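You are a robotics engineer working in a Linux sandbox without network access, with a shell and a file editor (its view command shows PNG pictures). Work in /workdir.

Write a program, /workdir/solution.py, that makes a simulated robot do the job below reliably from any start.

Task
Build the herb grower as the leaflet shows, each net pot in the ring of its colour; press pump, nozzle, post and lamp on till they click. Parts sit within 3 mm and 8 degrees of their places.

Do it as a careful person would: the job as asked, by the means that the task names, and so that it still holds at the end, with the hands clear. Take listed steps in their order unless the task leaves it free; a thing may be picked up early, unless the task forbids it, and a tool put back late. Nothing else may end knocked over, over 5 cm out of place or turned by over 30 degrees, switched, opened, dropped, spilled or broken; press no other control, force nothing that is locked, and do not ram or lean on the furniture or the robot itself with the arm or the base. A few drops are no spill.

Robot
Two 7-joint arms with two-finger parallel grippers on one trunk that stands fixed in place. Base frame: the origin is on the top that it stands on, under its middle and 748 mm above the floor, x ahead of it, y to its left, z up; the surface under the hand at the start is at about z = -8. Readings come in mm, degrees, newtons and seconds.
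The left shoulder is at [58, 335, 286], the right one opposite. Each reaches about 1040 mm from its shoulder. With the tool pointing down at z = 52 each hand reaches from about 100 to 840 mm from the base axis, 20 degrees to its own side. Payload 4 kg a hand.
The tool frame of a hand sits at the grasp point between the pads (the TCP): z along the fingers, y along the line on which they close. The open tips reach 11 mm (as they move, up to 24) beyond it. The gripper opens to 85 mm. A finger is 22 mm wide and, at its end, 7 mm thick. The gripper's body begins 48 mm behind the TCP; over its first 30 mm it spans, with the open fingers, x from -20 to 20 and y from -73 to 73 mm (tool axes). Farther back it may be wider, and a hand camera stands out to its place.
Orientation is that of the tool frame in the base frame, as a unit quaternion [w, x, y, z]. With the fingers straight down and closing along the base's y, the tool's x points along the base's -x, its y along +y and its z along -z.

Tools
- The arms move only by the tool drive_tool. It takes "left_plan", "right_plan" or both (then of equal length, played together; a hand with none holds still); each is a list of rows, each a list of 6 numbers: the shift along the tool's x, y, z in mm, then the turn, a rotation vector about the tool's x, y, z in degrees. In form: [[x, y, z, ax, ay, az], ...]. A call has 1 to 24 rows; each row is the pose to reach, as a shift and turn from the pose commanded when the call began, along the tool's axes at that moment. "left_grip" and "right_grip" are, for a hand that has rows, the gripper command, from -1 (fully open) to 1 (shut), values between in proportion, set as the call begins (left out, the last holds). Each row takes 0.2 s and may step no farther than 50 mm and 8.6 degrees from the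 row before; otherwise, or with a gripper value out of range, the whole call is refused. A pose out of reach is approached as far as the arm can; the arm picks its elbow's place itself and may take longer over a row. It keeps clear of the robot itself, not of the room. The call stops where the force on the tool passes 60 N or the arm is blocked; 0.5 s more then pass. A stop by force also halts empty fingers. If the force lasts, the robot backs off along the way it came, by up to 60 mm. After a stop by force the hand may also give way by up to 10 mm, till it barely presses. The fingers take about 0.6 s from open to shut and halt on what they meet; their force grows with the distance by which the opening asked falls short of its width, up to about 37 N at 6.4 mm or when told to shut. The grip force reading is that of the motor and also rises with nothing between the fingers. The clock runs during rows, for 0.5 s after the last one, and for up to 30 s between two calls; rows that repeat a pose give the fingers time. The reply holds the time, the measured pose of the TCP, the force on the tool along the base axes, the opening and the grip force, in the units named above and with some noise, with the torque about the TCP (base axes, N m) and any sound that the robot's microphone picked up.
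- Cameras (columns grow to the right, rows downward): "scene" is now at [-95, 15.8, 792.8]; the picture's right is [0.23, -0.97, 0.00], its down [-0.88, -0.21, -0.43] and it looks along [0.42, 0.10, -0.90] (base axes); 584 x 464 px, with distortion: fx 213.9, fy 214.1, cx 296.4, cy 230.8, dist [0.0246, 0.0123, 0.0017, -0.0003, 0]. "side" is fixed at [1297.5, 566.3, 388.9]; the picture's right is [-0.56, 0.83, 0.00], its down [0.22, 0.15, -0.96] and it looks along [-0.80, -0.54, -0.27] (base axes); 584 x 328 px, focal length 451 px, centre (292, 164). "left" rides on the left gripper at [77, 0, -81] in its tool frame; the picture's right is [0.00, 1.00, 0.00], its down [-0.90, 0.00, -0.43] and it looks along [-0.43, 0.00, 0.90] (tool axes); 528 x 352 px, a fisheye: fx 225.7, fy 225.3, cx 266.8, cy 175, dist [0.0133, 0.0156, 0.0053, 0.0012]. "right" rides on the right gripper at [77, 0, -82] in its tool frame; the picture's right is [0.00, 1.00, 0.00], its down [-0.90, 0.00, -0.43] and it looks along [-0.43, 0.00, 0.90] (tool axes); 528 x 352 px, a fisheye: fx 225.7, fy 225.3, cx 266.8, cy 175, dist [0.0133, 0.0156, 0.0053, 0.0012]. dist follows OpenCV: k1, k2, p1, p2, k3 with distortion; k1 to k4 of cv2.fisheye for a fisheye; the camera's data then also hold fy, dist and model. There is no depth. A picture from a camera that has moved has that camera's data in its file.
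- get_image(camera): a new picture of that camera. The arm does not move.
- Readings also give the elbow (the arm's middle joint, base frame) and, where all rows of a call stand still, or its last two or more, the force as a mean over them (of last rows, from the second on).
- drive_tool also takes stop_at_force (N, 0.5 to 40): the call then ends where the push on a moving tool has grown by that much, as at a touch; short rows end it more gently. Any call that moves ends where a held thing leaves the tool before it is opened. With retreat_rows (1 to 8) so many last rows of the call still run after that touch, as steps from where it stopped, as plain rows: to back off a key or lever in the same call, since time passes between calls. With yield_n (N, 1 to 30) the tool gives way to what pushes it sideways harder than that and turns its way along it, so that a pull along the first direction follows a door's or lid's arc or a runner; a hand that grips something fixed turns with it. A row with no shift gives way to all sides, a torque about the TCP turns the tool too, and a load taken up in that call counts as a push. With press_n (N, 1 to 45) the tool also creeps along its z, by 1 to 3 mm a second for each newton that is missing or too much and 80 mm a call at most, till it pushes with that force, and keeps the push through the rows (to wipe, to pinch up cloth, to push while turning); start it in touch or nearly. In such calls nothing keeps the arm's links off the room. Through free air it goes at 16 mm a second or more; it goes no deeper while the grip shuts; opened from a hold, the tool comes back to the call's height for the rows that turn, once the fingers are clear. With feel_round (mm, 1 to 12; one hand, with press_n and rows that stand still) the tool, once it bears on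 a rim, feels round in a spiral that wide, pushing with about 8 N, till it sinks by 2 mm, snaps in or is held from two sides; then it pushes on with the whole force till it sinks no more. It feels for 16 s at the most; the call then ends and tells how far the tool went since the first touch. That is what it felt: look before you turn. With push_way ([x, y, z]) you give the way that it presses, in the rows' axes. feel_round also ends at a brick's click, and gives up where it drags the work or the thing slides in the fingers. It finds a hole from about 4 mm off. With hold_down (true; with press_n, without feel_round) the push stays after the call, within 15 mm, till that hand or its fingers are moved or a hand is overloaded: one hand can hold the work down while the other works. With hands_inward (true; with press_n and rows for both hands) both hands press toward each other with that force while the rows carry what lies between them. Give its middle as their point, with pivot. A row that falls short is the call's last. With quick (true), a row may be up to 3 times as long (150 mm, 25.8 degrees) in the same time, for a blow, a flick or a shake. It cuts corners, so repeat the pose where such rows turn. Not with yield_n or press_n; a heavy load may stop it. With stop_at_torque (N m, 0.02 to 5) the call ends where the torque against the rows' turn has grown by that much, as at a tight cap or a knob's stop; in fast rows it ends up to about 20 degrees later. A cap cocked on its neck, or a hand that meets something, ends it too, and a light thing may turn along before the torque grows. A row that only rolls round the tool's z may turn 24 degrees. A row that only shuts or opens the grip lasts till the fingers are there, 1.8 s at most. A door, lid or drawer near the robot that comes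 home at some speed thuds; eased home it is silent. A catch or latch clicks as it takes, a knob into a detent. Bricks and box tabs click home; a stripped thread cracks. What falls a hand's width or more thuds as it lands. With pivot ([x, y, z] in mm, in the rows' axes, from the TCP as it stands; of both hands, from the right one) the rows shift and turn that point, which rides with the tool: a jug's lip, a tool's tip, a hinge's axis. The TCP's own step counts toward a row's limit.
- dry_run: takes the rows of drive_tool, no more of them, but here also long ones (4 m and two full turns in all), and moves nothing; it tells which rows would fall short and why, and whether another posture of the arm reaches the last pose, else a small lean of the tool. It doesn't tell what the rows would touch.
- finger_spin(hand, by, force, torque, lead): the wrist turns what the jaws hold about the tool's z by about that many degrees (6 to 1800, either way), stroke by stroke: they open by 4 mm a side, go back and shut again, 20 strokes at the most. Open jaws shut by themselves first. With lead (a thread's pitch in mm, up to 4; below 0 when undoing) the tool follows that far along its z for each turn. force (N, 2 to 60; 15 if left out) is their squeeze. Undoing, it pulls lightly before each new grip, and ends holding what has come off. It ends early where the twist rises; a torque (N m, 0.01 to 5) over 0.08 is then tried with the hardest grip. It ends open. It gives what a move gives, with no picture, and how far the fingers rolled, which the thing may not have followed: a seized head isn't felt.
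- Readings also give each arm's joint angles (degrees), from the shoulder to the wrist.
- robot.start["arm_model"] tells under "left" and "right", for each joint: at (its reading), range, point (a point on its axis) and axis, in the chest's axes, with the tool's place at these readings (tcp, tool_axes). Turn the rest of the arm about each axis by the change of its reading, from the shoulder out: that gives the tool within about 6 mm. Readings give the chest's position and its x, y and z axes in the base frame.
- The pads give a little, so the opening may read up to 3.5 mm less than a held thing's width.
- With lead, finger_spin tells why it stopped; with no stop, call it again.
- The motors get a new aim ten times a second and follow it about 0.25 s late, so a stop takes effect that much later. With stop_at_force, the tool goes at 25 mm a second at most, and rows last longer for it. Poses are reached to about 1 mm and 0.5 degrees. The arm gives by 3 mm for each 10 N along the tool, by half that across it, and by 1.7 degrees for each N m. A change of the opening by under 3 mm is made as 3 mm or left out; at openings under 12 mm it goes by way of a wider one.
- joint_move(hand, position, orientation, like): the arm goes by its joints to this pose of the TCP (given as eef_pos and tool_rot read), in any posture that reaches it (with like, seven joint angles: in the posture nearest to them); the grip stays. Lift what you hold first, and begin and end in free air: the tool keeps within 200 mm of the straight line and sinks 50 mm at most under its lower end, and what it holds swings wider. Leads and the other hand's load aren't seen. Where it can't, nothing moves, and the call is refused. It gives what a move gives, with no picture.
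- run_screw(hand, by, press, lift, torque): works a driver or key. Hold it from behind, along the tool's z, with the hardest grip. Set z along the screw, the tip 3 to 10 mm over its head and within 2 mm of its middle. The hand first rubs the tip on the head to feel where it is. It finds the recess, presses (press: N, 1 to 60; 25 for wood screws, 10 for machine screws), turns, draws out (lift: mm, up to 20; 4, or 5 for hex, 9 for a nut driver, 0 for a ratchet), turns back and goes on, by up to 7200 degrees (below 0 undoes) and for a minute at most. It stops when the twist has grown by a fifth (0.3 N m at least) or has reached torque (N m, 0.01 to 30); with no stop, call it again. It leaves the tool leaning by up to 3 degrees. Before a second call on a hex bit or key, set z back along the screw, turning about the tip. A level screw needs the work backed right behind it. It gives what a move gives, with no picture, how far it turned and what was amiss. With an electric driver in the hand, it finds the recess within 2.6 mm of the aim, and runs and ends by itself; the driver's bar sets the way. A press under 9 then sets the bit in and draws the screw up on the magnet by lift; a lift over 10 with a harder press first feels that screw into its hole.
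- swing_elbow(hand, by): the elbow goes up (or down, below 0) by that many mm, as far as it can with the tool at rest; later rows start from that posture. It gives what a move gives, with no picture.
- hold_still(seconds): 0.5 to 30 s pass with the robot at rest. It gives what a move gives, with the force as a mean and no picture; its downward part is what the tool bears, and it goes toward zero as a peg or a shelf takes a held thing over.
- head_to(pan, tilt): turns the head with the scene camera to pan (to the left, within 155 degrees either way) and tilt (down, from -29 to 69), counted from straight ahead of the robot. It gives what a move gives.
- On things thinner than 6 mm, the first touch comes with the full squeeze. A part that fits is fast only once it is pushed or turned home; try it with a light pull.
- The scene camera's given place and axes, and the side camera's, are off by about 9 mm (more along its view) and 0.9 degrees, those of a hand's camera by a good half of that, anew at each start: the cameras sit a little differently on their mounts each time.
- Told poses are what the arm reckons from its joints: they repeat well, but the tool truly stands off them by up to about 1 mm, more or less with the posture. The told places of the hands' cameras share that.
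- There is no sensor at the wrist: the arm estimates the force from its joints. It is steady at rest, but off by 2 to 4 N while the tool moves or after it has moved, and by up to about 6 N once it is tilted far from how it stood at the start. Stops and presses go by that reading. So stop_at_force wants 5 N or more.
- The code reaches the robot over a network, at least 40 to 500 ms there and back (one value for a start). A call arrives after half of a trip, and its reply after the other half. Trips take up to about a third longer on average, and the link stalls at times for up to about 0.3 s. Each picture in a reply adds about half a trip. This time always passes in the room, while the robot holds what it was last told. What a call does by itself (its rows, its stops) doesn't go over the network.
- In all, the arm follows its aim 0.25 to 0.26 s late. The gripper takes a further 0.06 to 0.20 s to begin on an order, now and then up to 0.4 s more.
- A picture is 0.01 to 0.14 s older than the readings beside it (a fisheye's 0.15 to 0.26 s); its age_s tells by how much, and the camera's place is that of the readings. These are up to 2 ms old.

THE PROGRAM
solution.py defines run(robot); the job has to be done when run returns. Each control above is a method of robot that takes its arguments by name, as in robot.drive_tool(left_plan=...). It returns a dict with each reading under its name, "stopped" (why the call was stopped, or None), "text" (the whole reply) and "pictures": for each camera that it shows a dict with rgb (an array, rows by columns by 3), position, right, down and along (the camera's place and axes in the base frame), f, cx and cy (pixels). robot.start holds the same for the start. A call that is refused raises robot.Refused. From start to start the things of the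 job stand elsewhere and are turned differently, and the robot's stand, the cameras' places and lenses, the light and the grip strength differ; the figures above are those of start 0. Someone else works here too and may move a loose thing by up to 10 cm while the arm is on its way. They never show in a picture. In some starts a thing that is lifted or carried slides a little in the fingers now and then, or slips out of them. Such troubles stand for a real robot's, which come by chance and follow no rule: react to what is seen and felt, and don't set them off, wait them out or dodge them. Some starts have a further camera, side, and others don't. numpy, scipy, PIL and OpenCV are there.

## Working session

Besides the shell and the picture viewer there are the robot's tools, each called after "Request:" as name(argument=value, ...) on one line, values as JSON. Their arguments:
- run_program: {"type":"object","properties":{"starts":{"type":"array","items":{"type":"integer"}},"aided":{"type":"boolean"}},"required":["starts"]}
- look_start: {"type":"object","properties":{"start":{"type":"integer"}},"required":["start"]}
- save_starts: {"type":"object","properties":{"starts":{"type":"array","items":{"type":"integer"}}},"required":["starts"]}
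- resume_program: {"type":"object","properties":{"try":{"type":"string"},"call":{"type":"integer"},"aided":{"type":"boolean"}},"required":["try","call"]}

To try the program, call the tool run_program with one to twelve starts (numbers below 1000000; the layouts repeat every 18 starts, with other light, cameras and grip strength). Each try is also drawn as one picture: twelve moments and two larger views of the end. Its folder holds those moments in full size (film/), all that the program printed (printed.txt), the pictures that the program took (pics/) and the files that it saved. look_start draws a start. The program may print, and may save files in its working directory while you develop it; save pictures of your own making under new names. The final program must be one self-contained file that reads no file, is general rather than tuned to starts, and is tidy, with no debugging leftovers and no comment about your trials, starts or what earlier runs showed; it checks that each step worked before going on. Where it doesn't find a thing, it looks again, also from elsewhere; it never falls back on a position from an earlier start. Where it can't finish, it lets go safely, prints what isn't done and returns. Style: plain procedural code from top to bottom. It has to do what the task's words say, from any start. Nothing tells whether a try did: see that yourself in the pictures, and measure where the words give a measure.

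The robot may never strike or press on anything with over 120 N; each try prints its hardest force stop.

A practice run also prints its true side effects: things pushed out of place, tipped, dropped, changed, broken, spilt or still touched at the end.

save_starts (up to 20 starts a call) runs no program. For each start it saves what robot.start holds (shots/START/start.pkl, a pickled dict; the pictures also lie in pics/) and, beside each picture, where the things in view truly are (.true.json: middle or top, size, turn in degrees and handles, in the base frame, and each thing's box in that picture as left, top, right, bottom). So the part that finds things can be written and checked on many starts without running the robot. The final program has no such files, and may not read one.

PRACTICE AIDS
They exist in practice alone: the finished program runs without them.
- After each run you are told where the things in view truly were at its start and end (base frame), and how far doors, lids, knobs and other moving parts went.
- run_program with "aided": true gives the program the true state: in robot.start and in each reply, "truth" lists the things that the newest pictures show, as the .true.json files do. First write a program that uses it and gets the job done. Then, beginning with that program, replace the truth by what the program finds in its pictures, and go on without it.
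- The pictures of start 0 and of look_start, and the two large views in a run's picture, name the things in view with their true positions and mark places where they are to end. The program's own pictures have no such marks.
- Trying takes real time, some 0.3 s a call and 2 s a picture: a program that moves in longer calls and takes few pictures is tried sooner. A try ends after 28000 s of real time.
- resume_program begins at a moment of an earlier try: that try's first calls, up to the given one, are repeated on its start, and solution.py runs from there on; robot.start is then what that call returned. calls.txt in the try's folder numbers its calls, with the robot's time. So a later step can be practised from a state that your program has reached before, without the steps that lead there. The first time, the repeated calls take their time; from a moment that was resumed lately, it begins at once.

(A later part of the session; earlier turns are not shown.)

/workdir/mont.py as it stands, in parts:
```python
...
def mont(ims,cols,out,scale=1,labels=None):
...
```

View /workdir/v/a.png

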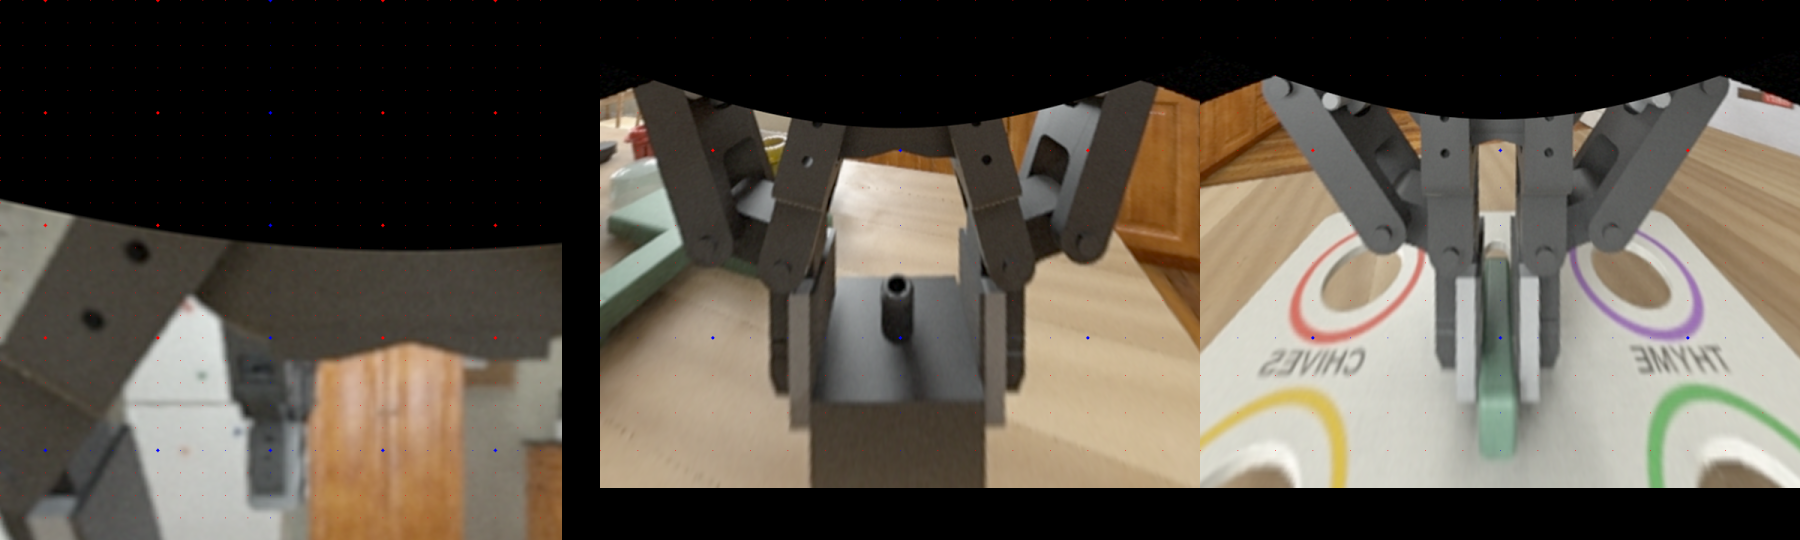

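```bash
cd /workdir && ls -la && cat base0.py
```

```text
total 100
drwxr-xr-x  8 agent agent 4096 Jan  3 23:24 .
drwxr-xr-x 22 root  root  4096 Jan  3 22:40 ..
-rw-r--r--  1 agent agent 3823 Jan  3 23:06 base0.py
-rw-r--r--  1 agent agent 5389 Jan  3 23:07 core0.py
drwxr-xr-x  2 agent agent 4096 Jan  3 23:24 data
-rw-r--r--  1 agent agent 2708 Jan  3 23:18 exp1.py
-rw-r--r--  1 agent agent 1859 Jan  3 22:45 geo.py
-rw-r--r--  1 agent agent 6413 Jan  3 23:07 meas.py
-rw-r--r--  1 agent agent  719 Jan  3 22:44 mont.py
drwxr-xr-x  2 agent agent 4096 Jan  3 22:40 pics
drwxr-xr-x  7 agent agent 4096 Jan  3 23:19 runs
drwxr-xr-x 40 agent agent 4096 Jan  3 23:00 shots
-rw-r--r--  1 agent agent 6531 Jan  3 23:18 solution.py
drwxr-xr-x  3 agent agent 4096 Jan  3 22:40 start0
-rw-r--r--  1 agent agent  716 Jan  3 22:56 t1.py
-rw-r--r--  1 agent agent  307 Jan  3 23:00 t2.py
-rw-r--r--  1 agent agent 1013 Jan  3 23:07 t3.py
-rw-r--r--  1 agent agent 1592 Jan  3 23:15 t4.py
-rw-r--r--  1 agent agent 2434 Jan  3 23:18 t5.py
-rw-r--r--  1 agent agent 1172 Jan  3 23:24 t6.py
drwxr-xr-x  2 agent agent 4096 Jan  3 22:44 v
import numpy as np, cv2, pickle, time
from scipy.spatial.transform import Rotation as Rot
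S={}
SIDE={'left':1,'right':-1}
def quat(q): return Rot.from_quat([q[1],q[2],q[3],q[0]]).as_matrix()
def unit(v): return v/np.maximum(np.linalg.norm(v,axis=-1,keepdims=True),1e-9)
def pose(h): 
    r=S['r']; return np.array(r[h+'_eef_pos'],float),quat(r[h+'_tool_rot'])
def down(yaw):
    c,s=np.cos(np.radians(yaw)),np.sin(np.radians(yaw))
    return np.array([[c,s,0],[s,-c,0],[0,0,-1.]])
def posture(h,p,R):
    sh=np.array([60,330*SIDE[h],286.]);z=R[:,2];w=p-309.5*z;d=w-sh;D=np.linalg.norm(d);u=d/D
    Dc=np.clip(D,120,734.5);a=(420.8**2-314.4**2+Dc**2)/(2*Dc)
    up=unit(np.array([0,0,1.])-u*u[2]);e=sh+a*u+np.sqrt(420.8**2-a*a)*up
    f=unit(w-e)
    bend=np.degrees(np.arccos(f@z));roll=-np.degrees(np.arctan2(f@R[:,1],f@R[:,0]))
    return D,bend,roll,e
def split(R):
    z=R[:,2];ax=np.cross([0,0,-1.],z);sw=unit(ax)*np.arctan2(np.linalg.norm(ax),-z[2])
    x=Rot.from_rotvec(-sw).apply(R[:,0]);return sw,np.degrees(np.arctan2(x[1],x[0]))
def wrap(a): return (a+180)%360-180
def path(h,p0,R0,p1,R1,step):
    s0,t0=split(R0);s1,t1=split(R1);best=None
    for k in (0,-360,360):
        dt=wrap(t1-t0)+k
        n=max(1,int(np.ceil(max(np.linalg.norm(p1-p0)/step,(abs(dt)+np.degrees(np.linalg.norm(s1-s0)))/8.4))))
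        P=[(p0+(p1-p0)*f,Rot.from_rotvec(s0+(s1-s0)*f).as_matrix()@down(t0+dt*f)) for f in np.arange(1,n+1)/n]
        ro=np.unwrap([S['r'][h+'_joint angles'][6]*SIDE[h]]+[posture(h,*x)[2] for x in P],period=360)
        c=max(abs(ro[-1]),180)
        if best is None or c<best[0]: best=(c,P)
    return best[1]
def init(robot):
    S['robot']=robot;S['r']=robot.start;S['pics']=[]
    for h in ('left','right'): S[h]=pose(h)
def move(h,p=None,R=None,grip=None,step=45,**kw):
    p0,R0=S[h]
    p=p0 if p is None else np.array(p,float); R=R0 if R is None else R
    P=path(h,p0,R0,p,R,step)
    while P:
        p0,R0=S[h];Q,P=P[:24],P[24:]
        rows=[list(map(float,np.r_[R0.T@(a-p0),Rot.from_matrix(R0.T@b).as_rotvec(degrees=True)])) for a,b in Q]
        a={h+'_plan':rows}
        if grip is not None: a[h+'_grip']=grip
        r=S['r']=S['robot'].drive_tool(**a,**kw)
        S[h]=Q[-1]
        odd=[k for k in r if 'reach' in k]
        if r['stopped'] or kw or odd:
            print('stopped',r['stopped'],[r[k] for k in odd]); S[h]=pose(h); return r
    return r
def elbow(h):
    e=posture(h,*S[h])[3];now=np.array(S['r'][h+'_elbow'])
    if e[2]-now[2]>12:
        r=S['r']=S['robot'].swing_elbow(hand=h,by=float(e[2]-now[2]));print('  elbow',now,e.round(),r[h+'_elbow'],(pose(h)[0]-S[h][0]).round(1))
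def pic(c,tag=''):
    g=S['robot'].get_image(camera=c); r=S['r']
    p=dict(g['pictures'][c]); p['tag']=tag; p['cam']=c
    for h in SIDE: p['pose_'+h]=pose(h)
    if c in('left','right'): p['tcp'],p['R']=pose(c); p['gap']=r[c+'_finger_gap']; p['q']=r[c+'_joint angles']
    p['truth']=g.get('truth')
    S['pics'].append(p); return p
def save(): pickle.dump(S['pics'],open('mypics.pkl','wb'))
CR=np.array([[0,1,0],[-.9021,0,-.4315],[-.4315,0,.9021]]).T; CP=np.array([77,0,-81.])
def toolR(yaw,tilt=0,roll=0): return down(yaw)@Rot.from_euler('YX',[tilt,roll],degrees=True).as_matrix()
def view(h,target,yaw,tilt,dist,roll=0,tag=''):
    R=toolR(yaw,tilt,roll); p=np.array(target)-R@CR[:,2]*dist-R@CP
    D,bend,ro,e=posture(h,p,R)
    if not(270<D<725 and 15<bend<112 and abs(ro)<165): print('skip',tag,yaw,tilt,round(D),round(bend),round(ro)); return
    if min(p[2],S[h][0][2])<110:
        move(h,np.r_[S[h][0][:2],max(120,S[h][0][2])]); move(h,np.r_[p[:2],max(120,p[2])],R)
    r=move(h,p,R); elbow(h); r=S['r']=S['robot'].hold_still(seconds=0.5)
    print(len(S['pics']),tag,p.round(),(pose(h)[0]-p).round(1),np.round(r[h+'_joint angles']),round(bend),round(ro))
    return pic(h,tag)
```

```bash
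cd /workdir && cat core0.py && cat meas.py && cat geo.py && cat mont.py
```

```text
import numpy as np, cv2, pickle
from scipy.spatial.transform import Rotation as Rot
def unit(v): return v/np.maximum(np.linalg.norm(v,axis=-1,keepdims=True),1e-9)
def frame(p=(0,0,0),R=None):
    T=np.eye(4);T[:3,3]=p
    if R is not None:T[:3,:3]=R
    return T
def turn(axis,deg): return frame(R=Rot.from_euler(axis,deg,degrees=True).as_matrix())
def apply(T,P): return np.asarray(P,float)@T[:3,:3].T+T[:3,3]
inv=np.linalg.inv
def nudge(T,d,c=None):
    c=T[:3,3] if c is None else c
    R=Rot.from_rotvec(d[3:]).as_matrix(); return frame(c+d[:3]-R@c,R)@T
def lens(v,q):
    fx,fy,cx,cy,k=v['lens'];r=np.maximum(np.hypot(q[...,0],q[...,1]),1e-9);t=np.arctan2(r,q[...,2]);s=t*t
    d=t*(1+s*(k[0]+s*(k[1]+s*(k[2]+s*k[3]))))/r
    return np.stack([q[...,0]*d*fx+cx,q[...,1]*d*fy+cy],-1)
def project(v,P): return lens(v,(P-v['cam'][:3,3])@v['cam'][:3,:3])
def mkview(p):
    R=Rot.from_matrix(np.array([p['right'],p['down'],p['along']]).T).as_matrix()
    v=dict(img=p['rgb'].astype('f'),lens=(p['f'],p['fy'],p['cx'],p['cy'],p['dist']),told=frame(p['position'],R),tool=frame(p['tcp'],p['R']),gap=p['gap'],tag=p['tag'],hand=p['cam'])
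    v['cam']=v['told'].copy();return v
def ring(level,at):
    if len(level)==2:
        a=np.arange(32)*np.pi/16; xy=level[1]*np.c_[np.cos(a),np.sin(a)]*1.003
    else: xy=np.array([[1,-1],[1,1],[-1,1],[-1,-1]])*level[1:]
    return np.c_[xy+at,np.full(len(xy),level[0])]
def loft(levels,at=(0,0),solid=True,skip=(),sides=True):
    V=np.array([ring(l,at) for l in levels]);W=np.roll(V,-1,1);n=V.shape[1]
    N=unit(np.cross((W-V)[:-1]+(W-V)[1:],V[1:]-V[:-1]));cap=np.tile([0,0,1.],(1,n,1));M=np.r_[-cap,N,cap]
    k=[i for i in range(len(V)) if i not in skip]
    E=[np.stack([V[k],W[k],M[:-1][k],M[1:][k]],2).reshape(-1,4,3)]
    if sides:E.append(np.stack([V[:-1],V[1:],np.roll(N,1,1),N],2).reshape(-1,4,3))
    S=[np.r_[np.c_[N[i],(N[i]*V[i]).sum(1)],[[0,0,-1,-levels[i][0]],[0,0,1,levels[i+1][0]]]] for i in range(len(N)) if solid and levels[i+1][0]>levels[i][0]+.01]
    return np.concatenate(E),S
def mark(level,at=(0,0),ridge=False):
    V=ring(level,at);up=np.tile([0,0,1.],(len(V),1))
    return np.stack([V,np.roll(V,-1,0),up,up*(0 if ridge else .5)],1),[]
def build(pieces,step=1.5,like=None):
    E=np.concatenate([p[0] for p in pieces]);L=np.linalg.norm(E[:,1]-E[:,0],axis=1)
    n=np.maximum(1,np.round(L/step)).astype(int) if like is None else like['n']
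    i=np.repeat(np.arange(len(E)),n);f=np.concatenate([(np.arange(k)+.5)/k for k in n])[:,None]
    e=E[i]
    return dict(n=n,P=e[:,0]*(1-f)+e[:,1]*f,D=unit(e[:,1]-e[:,0]),A=e[:,2],B=e[:,3],sharp=(e[:,2]*e[:,3]).sum(1)<.6,ridge=~e[:,3].any(1),solids=[s for p in pieces for s in p[1]])
def hidden(solids,eye,P,grow):
    out=np.zeros(len(P),bool)
    for s in solids:
        a=P@s[:,:3].T-s[:,3]-grow;b=s[:,:3]@eye-s[:,3]-grow;d=a-b
        t=a/np.where(abs(d)<1e-9,1e-9,d)
        out|=np.where(d>-1e-9,t,0).max(1).clip(0)<np.where(d<=-1e-9,t,1).min(1).clip(None,1)
    return out
def tip(gap): return np.sqrt(57.5**2-(gap/2-5.7)**2)-33.1
def fingers(gap):
    t=tip(gap);g=gap/2;S=[]
    for s in (-1,1):
        S+=loft([(t-38,11,3.75),(t,11,3.75)],(0,s*(g+3.75)))[1]+loft([(t-38,7,8),(t-4,7,6)],(0,s*(g+7)))[1]+loft([(t-62,19,18),(t-37,15,17)],(0,s*(g+17)))[1]
    return S+loft([(-140,38,60),(-58,24,60)])[1]
def visible(m,T,v,others=()):
    eye=apply(inv(T),v['cam'][:3,3]);w=unit(eye-m['P']);a=(w*m['A']).sum(1);b=(w*m['B']).sum(1)
    i=np.flatnonzero((a*b<0)|(m['sharp']&(a>.1)&((b>.05)|m['ridge'])))
    i=i[~hidden(m['solids'],eye,m['P'][i],-.1)]
    P=apply(T,m['P'][i]);uv=project(v,P)
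    ok=(uv>5).all(1)&(uv<[523,347]).all(1)&(np.hypot(*(uv-v['lens'][2:4]).T)<245)
    for S,U,g in [(fingers(v['gap']),v['tool'],2)]*(not m.get('finger'))+[(o['solids'],U,1.5) for o,U in others]:
        W=inv(U);ok&=~hidden(S,apply(W,v['cam'][:3,3]),apply(W,P),g)
    return i[ok]
def measure(m,T,v,i,reach):
    P=apply(T,m['P'][i]);uv=project(v,P);J=np.stack([project(v,P+e*.1)-uv for e in np.eye(3)],2)*10
    t=unit(np.einsum('nij,nj->ni',J,m['D'][i]@T[:3,:3].T));n=t[:,::-1]*[1,-1];g=np.einsum('ni,nij->nj',n,J)
    s=np.arange(-reach-2.5,reach+2.51,.5)
    X=(uv[:,None]+s[None,:,None]*n[:,None]).astype('f')
    I=sum(cv2.remap(v['img'],X+(k*t[:,None]).astype('f'),None,cv2.INTER_CUBIC) for k in (-1,0,1))/3
    G=np.linalg.norm(I[:,5:-3]-I[:,3:-5]+.5*(I[:,6:-2]-I[:,2:-6]),axis=2)/2
    H=(I[:,:-8]+I[:,1:-7]+I[:,8:]+I[:,7:-1]-2*I[:,4:-4]-I[:,3:-5]-I[:,5:-3]).sum(2)/8
    G=np.where(m['ridge'][i,None],H,G);s=s[4:-4]
    c=G[:,1:-1];pk=(c>=G[:,:-2])&(c>G[:,2:]);sc=np.where(pk,np.sqrt(c.clip(0))*np.exp(-.5*(s[1:-1]/reach*1.3)**2),0)
    k=sc.argmax(1);a=np.arange(len(k));l,c,r=G[a,k],G[a,k+1],G[a,k+2]
    res=s[k+1]+.25*(l-r)/np.minimum(l-2*c+r,-1e-6)
    w=(sc[a,k]>0)*c**2/(c**2+15**2)
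    return P,g,np.where(w>0,res,0),w
def draw(v,items,box=None,scale=6):
    uvs=[project(v,apply(T,m['P'][visible(m,T,v)])) for m,T in items]
    if box is None:
        a=np.concatenate(uvs);box=np.r_[a.min(0)-8,a.max(0)+8].astype(int).clip(0)
    x0,y0,x1,y1=box;im=v['img'][y0:y1,x0:x1,::-1].astype(np.uint8)
    if scale>20: scale=scale/max(im.shape[:2])
    im=cv2.resize(im,None,fx=scale,fy=scale,interpolation=cv2.INTER_CUBIC)
    for uv in uvs:
        for u in (uv-[x0,y0]+.5)*scale-.5: cv2.circle(im,tuple((u*16).astype(int)),12,(255,0,255),-1,cv2.LINE_AA,4)
    return im
from core0 import *
from mont import mont
from types import SimpleNamespace as NS
def deck(d): return [loft([(d.z-3,100,70),(d.z,100,70)],skip=(0,),sides=False),loft([(d.z,d.hx,d.hy),(d.hz,d.hx,d.hy)],(0,d.hc))]+[mark((d.z,d.rr),(s*d.x,y),True) for s in(-1,1) for y in (d.y1,d.y2)]
def deckholes(d): return [mark((d.z,d.r),(s*60,y)) for s in(-1,1) for y in (36,-26)]+[mark((d.z,d.r1),(0,d.y1)),mark((d.z,d.r2),(0,d.y2))]
def tank(d): return [loft([(0,100,70),(d.h,100,70)],sides=False,skip=(0,)),loft([(0,d.sx,d.sy),(d.sz,d.sx,d.sy)],(0,d.sc)),]
def inside(d): return [mark((d.tz,d.tr),(0,d.ty),True),mark((d.cz,d.cx,d.cy),(d.x,d.y),True),mark((d.fz,d.fx,d.fy),(d.x2,d.y),True)]
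def pot(d): return [loft([(0,d.r0),(d.z1,d.r1),(d.z1,d.rf),(d.z2,d.rf),(d.z2,d.rc),(d.z3,d.rc),(d.h,d.rt)]),mark((d.h,d.ri))]
def pellet(d): return [loft([(0,d.r0),(d.z1,d.r1),(d.h,d.r2)])]
def dome(d): return [loft([(0,d.r0),(d.z1,d.r1),(d.z2,d.r2),(31,d.r3)])]
def flo(d): return [loft([(0,d.r0),(3,d.r),(d.z1,d.r),(d.z1,d.rs),(d.z2,d.rs),(d.z2,d.rt),(d.h,d.rt)])]
def noz(d): return [loft([(0,d.r0),(d.z1,d.r0),(d.z1,d.r1),(d.h,d.r2)])]
def cap(d): return [loft([(0,11.5),(d.z1,12),(d.z1,d.r1),(d.h,d.r1)])]
def filt(d): return [loft([(0,d.x,d.y),(d.h,d.x,d.y)])]
def pump(d): return [loft([(0,d.x,d.y),(d.h,d.x,d.y)]),loft([(d.h,d.r),(d.h2-2,d.r),(d.h2,d.r-1.5)],(d.ox,d.oy))]
def post(d): return [loft([(0,d.x,d.y),(d.h,d.x,d.y)]),loft([(d.h,d.tx,d.ty),(d.h2-2,d.tx,d.ty),(d.h2,d.tx-1.5,d.ty-1.5)])]
def lamp(d): return [loft([(0,d.x,d.y),(d.h,d.x,d.y)]),loft([(d.a0,d.ax,d.ay),(d.a1,d.ax,d.ay)],(0,d.ac)),loft([(d.s0,d.sx,d.sy),(d.s1,d.sx,d.sy)],(0,d.sc))]
def F(x,y,yaw=0,z=-8): return frame((x,y,z))@turn('z',yaw)
ALL=list(range(37))
K=dict(
deck=(deck,dict(z=11,hx=4.5,hy=20,hz=27,hc=8,rr=24.5,x=60,y1=36,y2=-26),[(F(429,291,3),range(9),[0,1,2,5])]),
tank=(tank,dict(h=68,sx=16,sy=13,sz=62,sc=85),[(F(461.2,-132.8,70),range(24,31),[0,1,5])]),
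pot=(pot,dict(r0=11.5,z1=32,r1=14.5,rf=20,z2=34,rc=17,z3=42,h=44,rt=15.5,ri=12.5),[(F(713,230),[12,13,14,15,16,17],[0,1]),(F(705,168),[13,14,15,17],[0,1]),(F(661,-6),[18,19,20,21,23],[0,1])]),
pellet=(pellet,dict(r0=8,z1=25,r1=11.5,h=51,r2=11.5),[(F(585,95),[18,19,20,35,36],[0,1]),(F(589,-172),[22,24,27,28],[0,1])]),
dome=(dome,dict(r0=21,z1=22,r1=20,z2=28,r2=18,r3=14),[(F(631,73),[18,19,20,21],[0,1]),(F(467,22),[32,33,34,36],[0,1])]),
flo=(flo,dict(r0=12,r=13.5,z1=22,rs=3,z2=68,rt=3.5,h=80),[(F(683,55),[18,19,20,21],[0,1])]),
noz=(noz,dict(r0=9,z1=12,r1=12,r2=13,h=20),[(F(620,-108),[22,23,24,27,28],[0,1])]),
cap=(cap,dict(z1=6,r1=15,h=17),[(F(630,-60),[20,22,23,24,27,28],[0,1])]),
filt=(filt,dict(x=9,y=17,h=32),[(F(687,109,168),[14,15,17,18,19,20],[0,1,5])]),
pump=(pump,dict(x=21,y=17,h=30,r=5,h2=40,ox=0,oy=0),[(F(403,27,172,9)@turn('x',90),[31,32,33,34,35],[0,1,2,5])]),
post=(post,dict(x=13,y=10,h=180,tx=9,ty=7,h2=195),[(F(404,98,77,2)@turn('x',90),[18,19,21,31,32,33,34,35,36],[0,1,2,5])]),
lamp=(lamp,dict(x=85,y=25,h=16,a0=8,ax=12,ay=26,a1=22,ac=47,s0=0,sx=13,sy=10,s1=24,sc=83),[(F(642,194,76),[9,10,11,12,13,14,15],[0,1,5])]),
)
def solve(V,K,names,E,reaches,cal=False,perview=False,shape=True,fixed=(),sig=2.):
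    D0={n:dict(K[n][1]) for n in names}
    for reach in reaches:
        cols={};rows=[]
        def col(k): return cols.setdefault(k,len(cols))
        stats={}
        for n in names:
            fn,D,inst=K[n];m=build(fn(NS(**D)),3 if n in('deck','tank','lamp') else 1.5)
            dP={k:(build(fn(NS(**{**D,k:D[k]+.01})),like=m)['P']-m['P'])*100 for k in D if shape and (n,k) not in fixed}
            for j,(T,vs,dof) in enumerate(inst):
                for vi in vs:
                    v=V[vi];i=visible(m,T,v)
                    if len(i)<3:continue
                    P,g,r,w=measure(m,T,v,i,reach);w=w/(1+(r/(reach*.25))**2)**2
                    J={(n,j,a):np.c_[g,np.cross(P-T[:3,3],g)][:,a] for a in dof}
                    J.update({(n,k):((dP[k][i]@T[:3,:3].T)*g).sum(1) for k in dP})
                    C=v['cam'];Jc=-np.c_[g@C[:3,:3],np.cross(P-C[:3,3],g)@C[:3,:3]]
                    if cal:J.update({('E',a):Jc[:,a] for a in range(6)})
                    if perview:J.update({('V',vi,a):Jc[:,a] for a in range(6)})
                    rows.append(([col(k) for k in J],np.array(list(J.values())).T,r,w));stats.setdefault(n,[]).append(abs(r[w>.02]))
        A=np.zeros((len(cols),)*2);b=np.zeros(len(cols))
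        for c,J,r,w in rows: A[np.ix_(c,c)]+=J.T@(J*w[:,None]);b[c]+=J.T@(r*w)
        for k,c in cols.items():
            if k[0]=='V':
                p=1/(.35 if k[2]<3 else .0015)**2;A[c,c]+=p;b[c]-=p*V[k[1]].setdefault('d',np.zeros(6))[k[2]]
            elif k[0]!='E' and len(k)==2: A[c,c]+=1/sig**2;b[c]-=(K[k[0]][1][k[1]]-D0[k[0]][k[1]])/sig**2
            else:A[c,c]+=.01
        x=np.linalg.solve(A,b);X={k:x[c] for k,c in cols.items()}
        for n in names:
            fn,D,inst=K[n]
            for k in D:D[k]+=X.get((n,k),0)
            for j,(T,vs,dof) in enumerate(inst):T[:]=nudge(T,np.array([X.get((n,j,a),0) for a in range(6)]))
        if cal:E[:]=E@nudge(np.eye(4),np.array([X['E',a] for a in range(6)]))
        for vi,v in enumerate(V):
            v['d']=v.get('d',0)+np.array([X.get(('V',vi,a),0) for a in range(6)]);v['cam']=v['told']@E@nudge(np.eye(4),v['d'])
    for n in names:
        print(n,'med %.2f'%np.median(np.concatenate(stats[n])),' '.join('%s=%.1f'%kv for kv in K[n][1].items()),[np.r_[T[:3,3],np.degrees(np.arctan2(T[1,0],T[0,0]))].round(1).tolist() for T,_,_ in K[n][2]])
    if cal:print('E',E[:3,3].round(2),Rot.from_matrix(E[:3,:3]).as_rotvec(degrees=True).round(2))
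def M(n): return build(K[n][0](NS(**K[n][1])))
if __name__=='__main__':
    V=[mkview(p) for p in pickle.load(open('data/close0.pkl','rb'))];E=np.eye(4)
    ms=np.array([inv(v['tool'])@v['told'] for v in V]);print(ms.mean(0).round(4),ms.std(0).round(4))
    solve(V,K,['deck'],E,[8,8,6,4],cal=True,shape=False)
    solve(V,K,['deck','tank'],E,[4,3,2,2,2],cal=True)
    solve(V,K,['deck','tank'],E,[2,2,1.5,1.5],cal=True,perview=True)
    for v in V[:9]+V[24:31]:print(v['d'][:3].round(2),np.degrees(v['d'][3:]).round(2))
    rest=[n for n in K if n not in('deck','tank')]
    solve(V,K,rest,E,[8,6,4,3],shape=False)
    solve(V,K,rest,E,[5,4,4,3,3,2,2])
    solve(V,K,list(K),E,[2,2,2,1.5,1.5],cal=True,perview=True)
    pickle.dump((V,{n:k[1:] for n,k in K.items()},E),open('data/meas.pkl','wb'))
import numpy as np, cv2, json, pickle
from scipy.spatial.transform import Rotation as Rot
def camR(c): return np.array([c['right'],c['down'],c['along']],float).T
def project(c,P):
    P=np.atleast_2d(np.asarray(P,float)); q=(P-np.asarray(c['position']))@camR(c)
    fy=c.get('fy',c['f']); m=c.get('model')
    if m=='fisheye':
        r=np.hypot(q[:,0],q[:,1]); th=np.arctan2(r,q[:,2]); k=c['dist']
        d=th*(1+k[0]*th**2+k[1]*th**4+k[2]*th**6+k[3]*th**8)/np.maximum(r,1e-9)
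        x,y=q[:,0]*d,q[:,1]*d
    else:
        x,y=q[:,0]/q[:,2],q[:,1]/q[:,2]
        if m=='radial':
            k1,k2,p1,p2,k3=c['dist']; r2=x*x+y*y; g=1+k1*r2+k2*r2**2+k3*r2**3
            x,y=x*g+2*p1*x*y+p2*(r2+2*x*x), y*g+p1*(r2+2*y*y)+2*p2*x*y
    return np.c_[x*c['f']+c['cx'],y*fy+c['cy']]
def rays(c,uv):
    uv=np.atleast_2d(np.asarray(uv,float)); fy=c.get('fy',c['f']); m=c.get('model')
    x=(uv[:,0]-c['cx'])/c['f']; y=(uv[:,1]-c['cy'])/fy
    if m=='fisheye':
        d=np.hypot(x,y); th=d.copy(); k=c['dist']
        for _ in range(12):
            f=th*(1+k[0]*th**2+k[1]*th**4+k[2]*th**6+k[3]*th**8)-d
            th-=f/(1+3*k[0]*th**2+5*k[1]*th**4+7*k[2]*th**6+9*k[3]*th**8)
        s=np.sin(th)/np.maximum(d,1e-9); v=np.c_[x*s,y*s,np.cos(th)]
    else:
        if m=='radial':
            u=cv2.undistortPoints(np.c_[x,y][:,None],np.eye(3),np.array(c['dist'],float))[:,0]; x,y=u.T
        v=np.c_[x,y,np.ones_like(x)]; v/=np.linalg.norm(v,axis=1)[:,None]
    return v@camR(c).T
def onplane(c,uv,z):
    v=rays(c,uv); o=np.asarray(c['position'],float); return o+v*((z-o[2])/v[:,2])[:,None]
def tri(obs):
    A=np.zeros((3,3));b=np.zeros(3)
    for c,uv in obs:
        v=rays(c,uv)[0]; M=np.eye(3)-np.outer(v,v); A+=M; b+=M@np.asarray(c['position'])
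    return np.linalg.solve(A,b)
def start(s): return pickle.load(open(f'/workdir/shots/{s}/start.pkl','rb'))
import sys,cv2,numpy as np
def mont(ims,cols,out,scale=1,labels=None):
    ims=[cv2.imread(i) if isinstance(i,str) else i for i in ims]
    ims=[cv2.resize(i,None,fx=scale,fy=scale,interpolation=cv2.INTER_CUBIC if scale>=1 else cv2.INTER_AREA) for i in ims]
    h=max(i.shape[0] for i in ims);w=max(i.shape[1] for i in ims)
    rows=(len(ims)+cols-1)//cols
    M=np.zeros((rows*h,cols*w,3),np.uint8)
    for k,i in enumerate(ims):
        M[k//cols*h:k//cols*h+i.shape[0],k%cols*w:k%cols*w+i.shape[1]]=i
        if labels: cv2.putText(M,str(labels[k]),(k%cols*w+3,k//cols*h+14),0,0.45,(0,255,255),1)
    cv2.imwrite(out,M)
if __name__=='__main__':
    mont(sys.argv[4:],int(sys.argv[2]),sys.argv[1],float(sys.argv[3]))
```

```bash
cd /workdir && cat exp1.py; ls runs* -d; ls shots/0 shots/0/pics; ls data v | head -100
```

```text
def tip(gap): return np.sqrt(57.5**2-(gap/2-5.7)**2)-33.1
def cmd(g): return float(np.clip(1-g/42.5,-1,1))
L='left'
KNOWN=set()
def show(tag):
    r=S['r'];extra={k:v for k,v in r.items() if k not in S['robot'].start and 'joints allow' not in k and k!='truth'}
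    print(tag,r['clock'],r[L+'_eef_pos'],'F',r[L+'_force'],'gap',r[L+'_finger_gap'],r[L+'_finger_force'],extra)
def grip(g,tag=''):
    S['r']=S['robot'].drive_tool(left_plan=[[0]*6],left_grip=cmd(g));show('  grip %.1f %s'%(g,tag))
def at(p,R,w): return np.array(p,float)-R[:,2]*tip(w)
def goto(p,R,z=170,**kw):
    move(L,np.r_[S[L][0][:2],max(z,S[L][0][2])]);move(L,np.r_[p[:2],max(z,p[2])],R,**kw);elbow(L);move(L,p)
def pick(name,p,R,w,sq=4,z=170):
    print(name);q=at(p,R,w);goto(q+[0,0,45],R,z,grip=cmd(w+12));pic(L,name+' pre');move(L,q,step=15);show('  down');grip(w-sq);pic(L,name+' grip');move(L,q+[0,0,40],step=20)
    S['r']=S['robot'].hold_still(seconds=.5);show('  lifted');pic(L,name+' lifted')
def put(name,p,R,w,above,z=170,press=0,over=2):
    q=at(p,R,w);goto(q+[0,0,above],R,z);S['r']=S['robot'].hold_still(seconds=.5);show('  above');pic(L,name+' above');pic('right',name+' above')
    move(L,q-[0,0,over],step=max(2.5,(above+over)/23),stop_at_force=7);show('  in');print('    dz',(pose(L)[0]-q).round(1))
    if press:
        for f in (15,30,45):
            S['r']=S['robot'].drive_tool(left_plan=[[0]*6]*6,press_n=f);S[L]=pose(L);show('  press %d'%f);print('    dz',(pose(L)[0]-q).round(1))
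            if 'click' in S['r']['text']:break
    pic(L,name+' in');grip(w+10);move(L,S[L][0]-R[:,2]*45,step=15);pic(L,name+' done');pic('right',name+' done');save()
def tk(x,y,z):
    a=np.radians(70.2);return np.array([461.4+x*np.cos(a)-y*np.sin(a),-132.7+x*np.sin(a)+y*np.cos(a),z-8])
def run(robot):
    init(robot)
    move('right',[430,-480,330],down(60));move('right',[420,-400,250],toolR(-110,-10));move('right',[405,-345,130],toolR(-110,-35));elbow('right')
    move(L,[520,280,280],down(-120));elbow(L)
    c=np.array([403.8,36.5,8.]);R=toolR(-95.9,45);pick('pump',c+R[:,2]*7+[0,0,2],R,42)
    R=toolR(180,-45);R=toolR(150,-45);c=np.array([600,380,7.4]);put('pump',c+R[:,2]*7+toolR(150)[:,0]*2,R,42,15,z=120)
    pick('pump2',[600,380,8],down(150),42,8);put('pump2',tk(0,0,19),down(-19.8),42,25,press=1)
    pick('noz',[621.3,-109.4,2],down(-20),28.2,8);put('noz',tk(0,0,44),down(-19.8),28.2,25,press=1)
    pick('filt',[687.3,109.2,10],down(-12.6),34,3);put('filt',tk(-37.5,0,21),down(-109.8),34,22)
    pick('float',[683.7,54.5,55],down(-12),7.4,7);put('float',tk(0,44,66),down(-19.8),7.4,35,z=200)
    pick('deck',[429.3,293,5.5],down(-86.6),9.2,9,z=200);put('deck',tk(0,2,73.5),down(-19.8),9.2,30,z=200)
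    save()
runs
shots/0:
pics
start.pkl

shots/0/pics:
000_left.json
000_left.png
000_left.true.json
000_right.json
000_right.png
000_right.true.json
000_scene.json
000_scene.png
000_scene.true.json
000_side.json
000_side.png
000_side.true.json
data:
close0.pkl
exp1.pkl
meas.pkl

v:
a.png
b.png
c.png
```

View /workdir/start0/pics/000_scene.png

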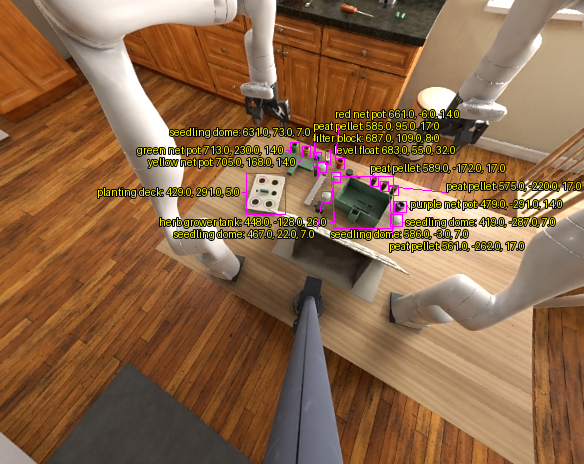

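```bash
cd /workdir && python -c "
import pickle,cv2,numpy as np
from mont import mont
P=pickle.load(open('data/close0.pkl','rb'))
mont([P[i]['rgb'][...,::-1] for i in (0,10,14,19,24,32)],3,'v/a.png',1,[0,10,14,19,24,32])
"; ls runs/*; cat shots/0/pics/000_scene.true.json | head -40
```

```text
runs/002_start0:
calls.txt
film
film.png
pics
printed.txt
solution.py

runs/003_start0:
calls.txt
film
film.png
mypics.pkl
pics
printed.txt
solution.py

runs/004_start0:
calls.txt
film
film.png
mypics.pkl
pics
printed.txt
solution.py

runs/005_start0:
calls.txt
film
film.png
mypics.pkl
pics
printed.txt
solution.py

runs/007_start0:
calls.txt
film
film.png
mypics.pkl
pics
printed.txt
solution.py
{"time_s": 0.0, "things": [{"name": "herb grower tank", "centre": [448.0, -128.0, 26.0], "size": [200.0, 168.0, 68.0], "yaw": 70.0, "tilt": 0, "foot_top_z": [-8.0, 60.0], "box": [333, 176, 393, 228]}, {"name": "filter block", "centre": [687.0, 109.0, 8.0], "size": [18.0, 34.0, 32.0], "yaw": 168.0, "tilt": 0, "foot_top_z": [-8.0, 24.0], "box": [313, 152, 321, 161]}, {"name": "level float", "centre": [683.0, 55.0, 32.0], "size": [27.0, 27.0, 80.0], "yaw": -76.0, "tilt": 0, "foot_top_z": [-8.0, 72.0], "box": [325, 149, 330, 164]}, {"name": "planting deck", "centre": [429.0, 291.0, 5.0], "size": [200.0, 140.0, 27.0], "yaw": 3.0, "tilt": 0, "foot_top_z": [-8.0, 19.0], "box": [246, 173, 285, 214]}, {"name": "green net pot", "centre": [713.0, 230.0, 14.0], "size": [42.0, 40.0, 44.0], "yaw": -18.0, "tilt": 0, "foot_top_z": [-8.0, 36.0], "box": [290, 142, 299, 153]}, {"name": "peat pellet", "centre": [589.0, -172.0, 17.0], "size": [23.0, 23.0, 51.0], "yaw": -14.0, "tilt": 0, "foot_top_z": [-8.0, 43.0], "box": [370, 176, 378, 186]}, {"name": "seedling dome", "centre": [631.0, 73.0, 7.0], "size": [42.0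, 42.0, 31.0], "yaw": 76.0, "tilt": 0, "foot_top_z": [-8.0, 23.0], "box": [317, 162, 326, 172]}, {"name": "yellow net pot", "centre": [705.0, 168.0, 14.0], "size": [42.0, 40.0, 44.0], "yaw": -21.0, "tilt": 0, "foot_top_z": [-8.0, 36.0], "box": [302, 146, 310, 157]}, {"name": "peat pellet", "centre": [585.0, 95.0, 17.0], "size": [23.0, 23.0, 51.0], "yaw": 166.0, "tilt": 0, "foot_top_z": [-8.0, 43.0], "box": [313, 166, 318, 177]}, {"name": "seedling dome", "centre": [586.0, -3.0, 7.0], "size": [42.0, 42.0, 31.0], "yaw": 166.0, "tilt": 0, "foot_top_z": [-8.0, 23.0], "box": [331, 172, 340, 182]}, {"name": "purple net pot", "centre": [479.0, -291.0, 14.0], "size": [42.0, 40.0, 44.0], "yaw": -14.0, "tilt": 0, "foot_top_z": [-8.0, 36.0], "box": [394, 201, 406, 212]}, {"name": "peat pellet", "centre": [575.0, -220.0, 17.0], "size": [23.0, 23.0, 51.0], "yaw": 99.0, "tilt": 0, "foot_top_z": [-8.0, 43.0], "box": [380, 181, 388, 191]}, {"name": "seedling dome", "centre": [419.0, -287.0, 7.0], "size": [42.0, 42.0, 31.0], "yaw": 76.0, "tilt": 0, "foot_top_z": [-8.0, 23.0], "box": [390, 214, 402, 226]}, {"name": "red net pot", "centre": [661.0, -6.0, 14.0], "size": [42.0, 40.0, 44.0], "yaw": 0.0, "tilt": 0, "foot_top_z": [-8.0, 36.0], "box": [335, 158, 344, 169]}, {"name": "peat pellet", "centre": [561.0, -262.0, 17.0], "size": [23.0, 23.0, 51.0], "yaw": 59.0, "tilt": 0, "foot_top_z": [-8.0, 43.0], "box": [389, 185, 398, 195]}, {"name": "seedling dome", "centre": [467.0, 22.0, 7.0], "size": [42.0, 42.0, 31.0], "yaw": 152.0, "tilt": 0, "foot_top_z": [-8.0, 23.0], "box": [321, 191, 331, 202]}]}
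```

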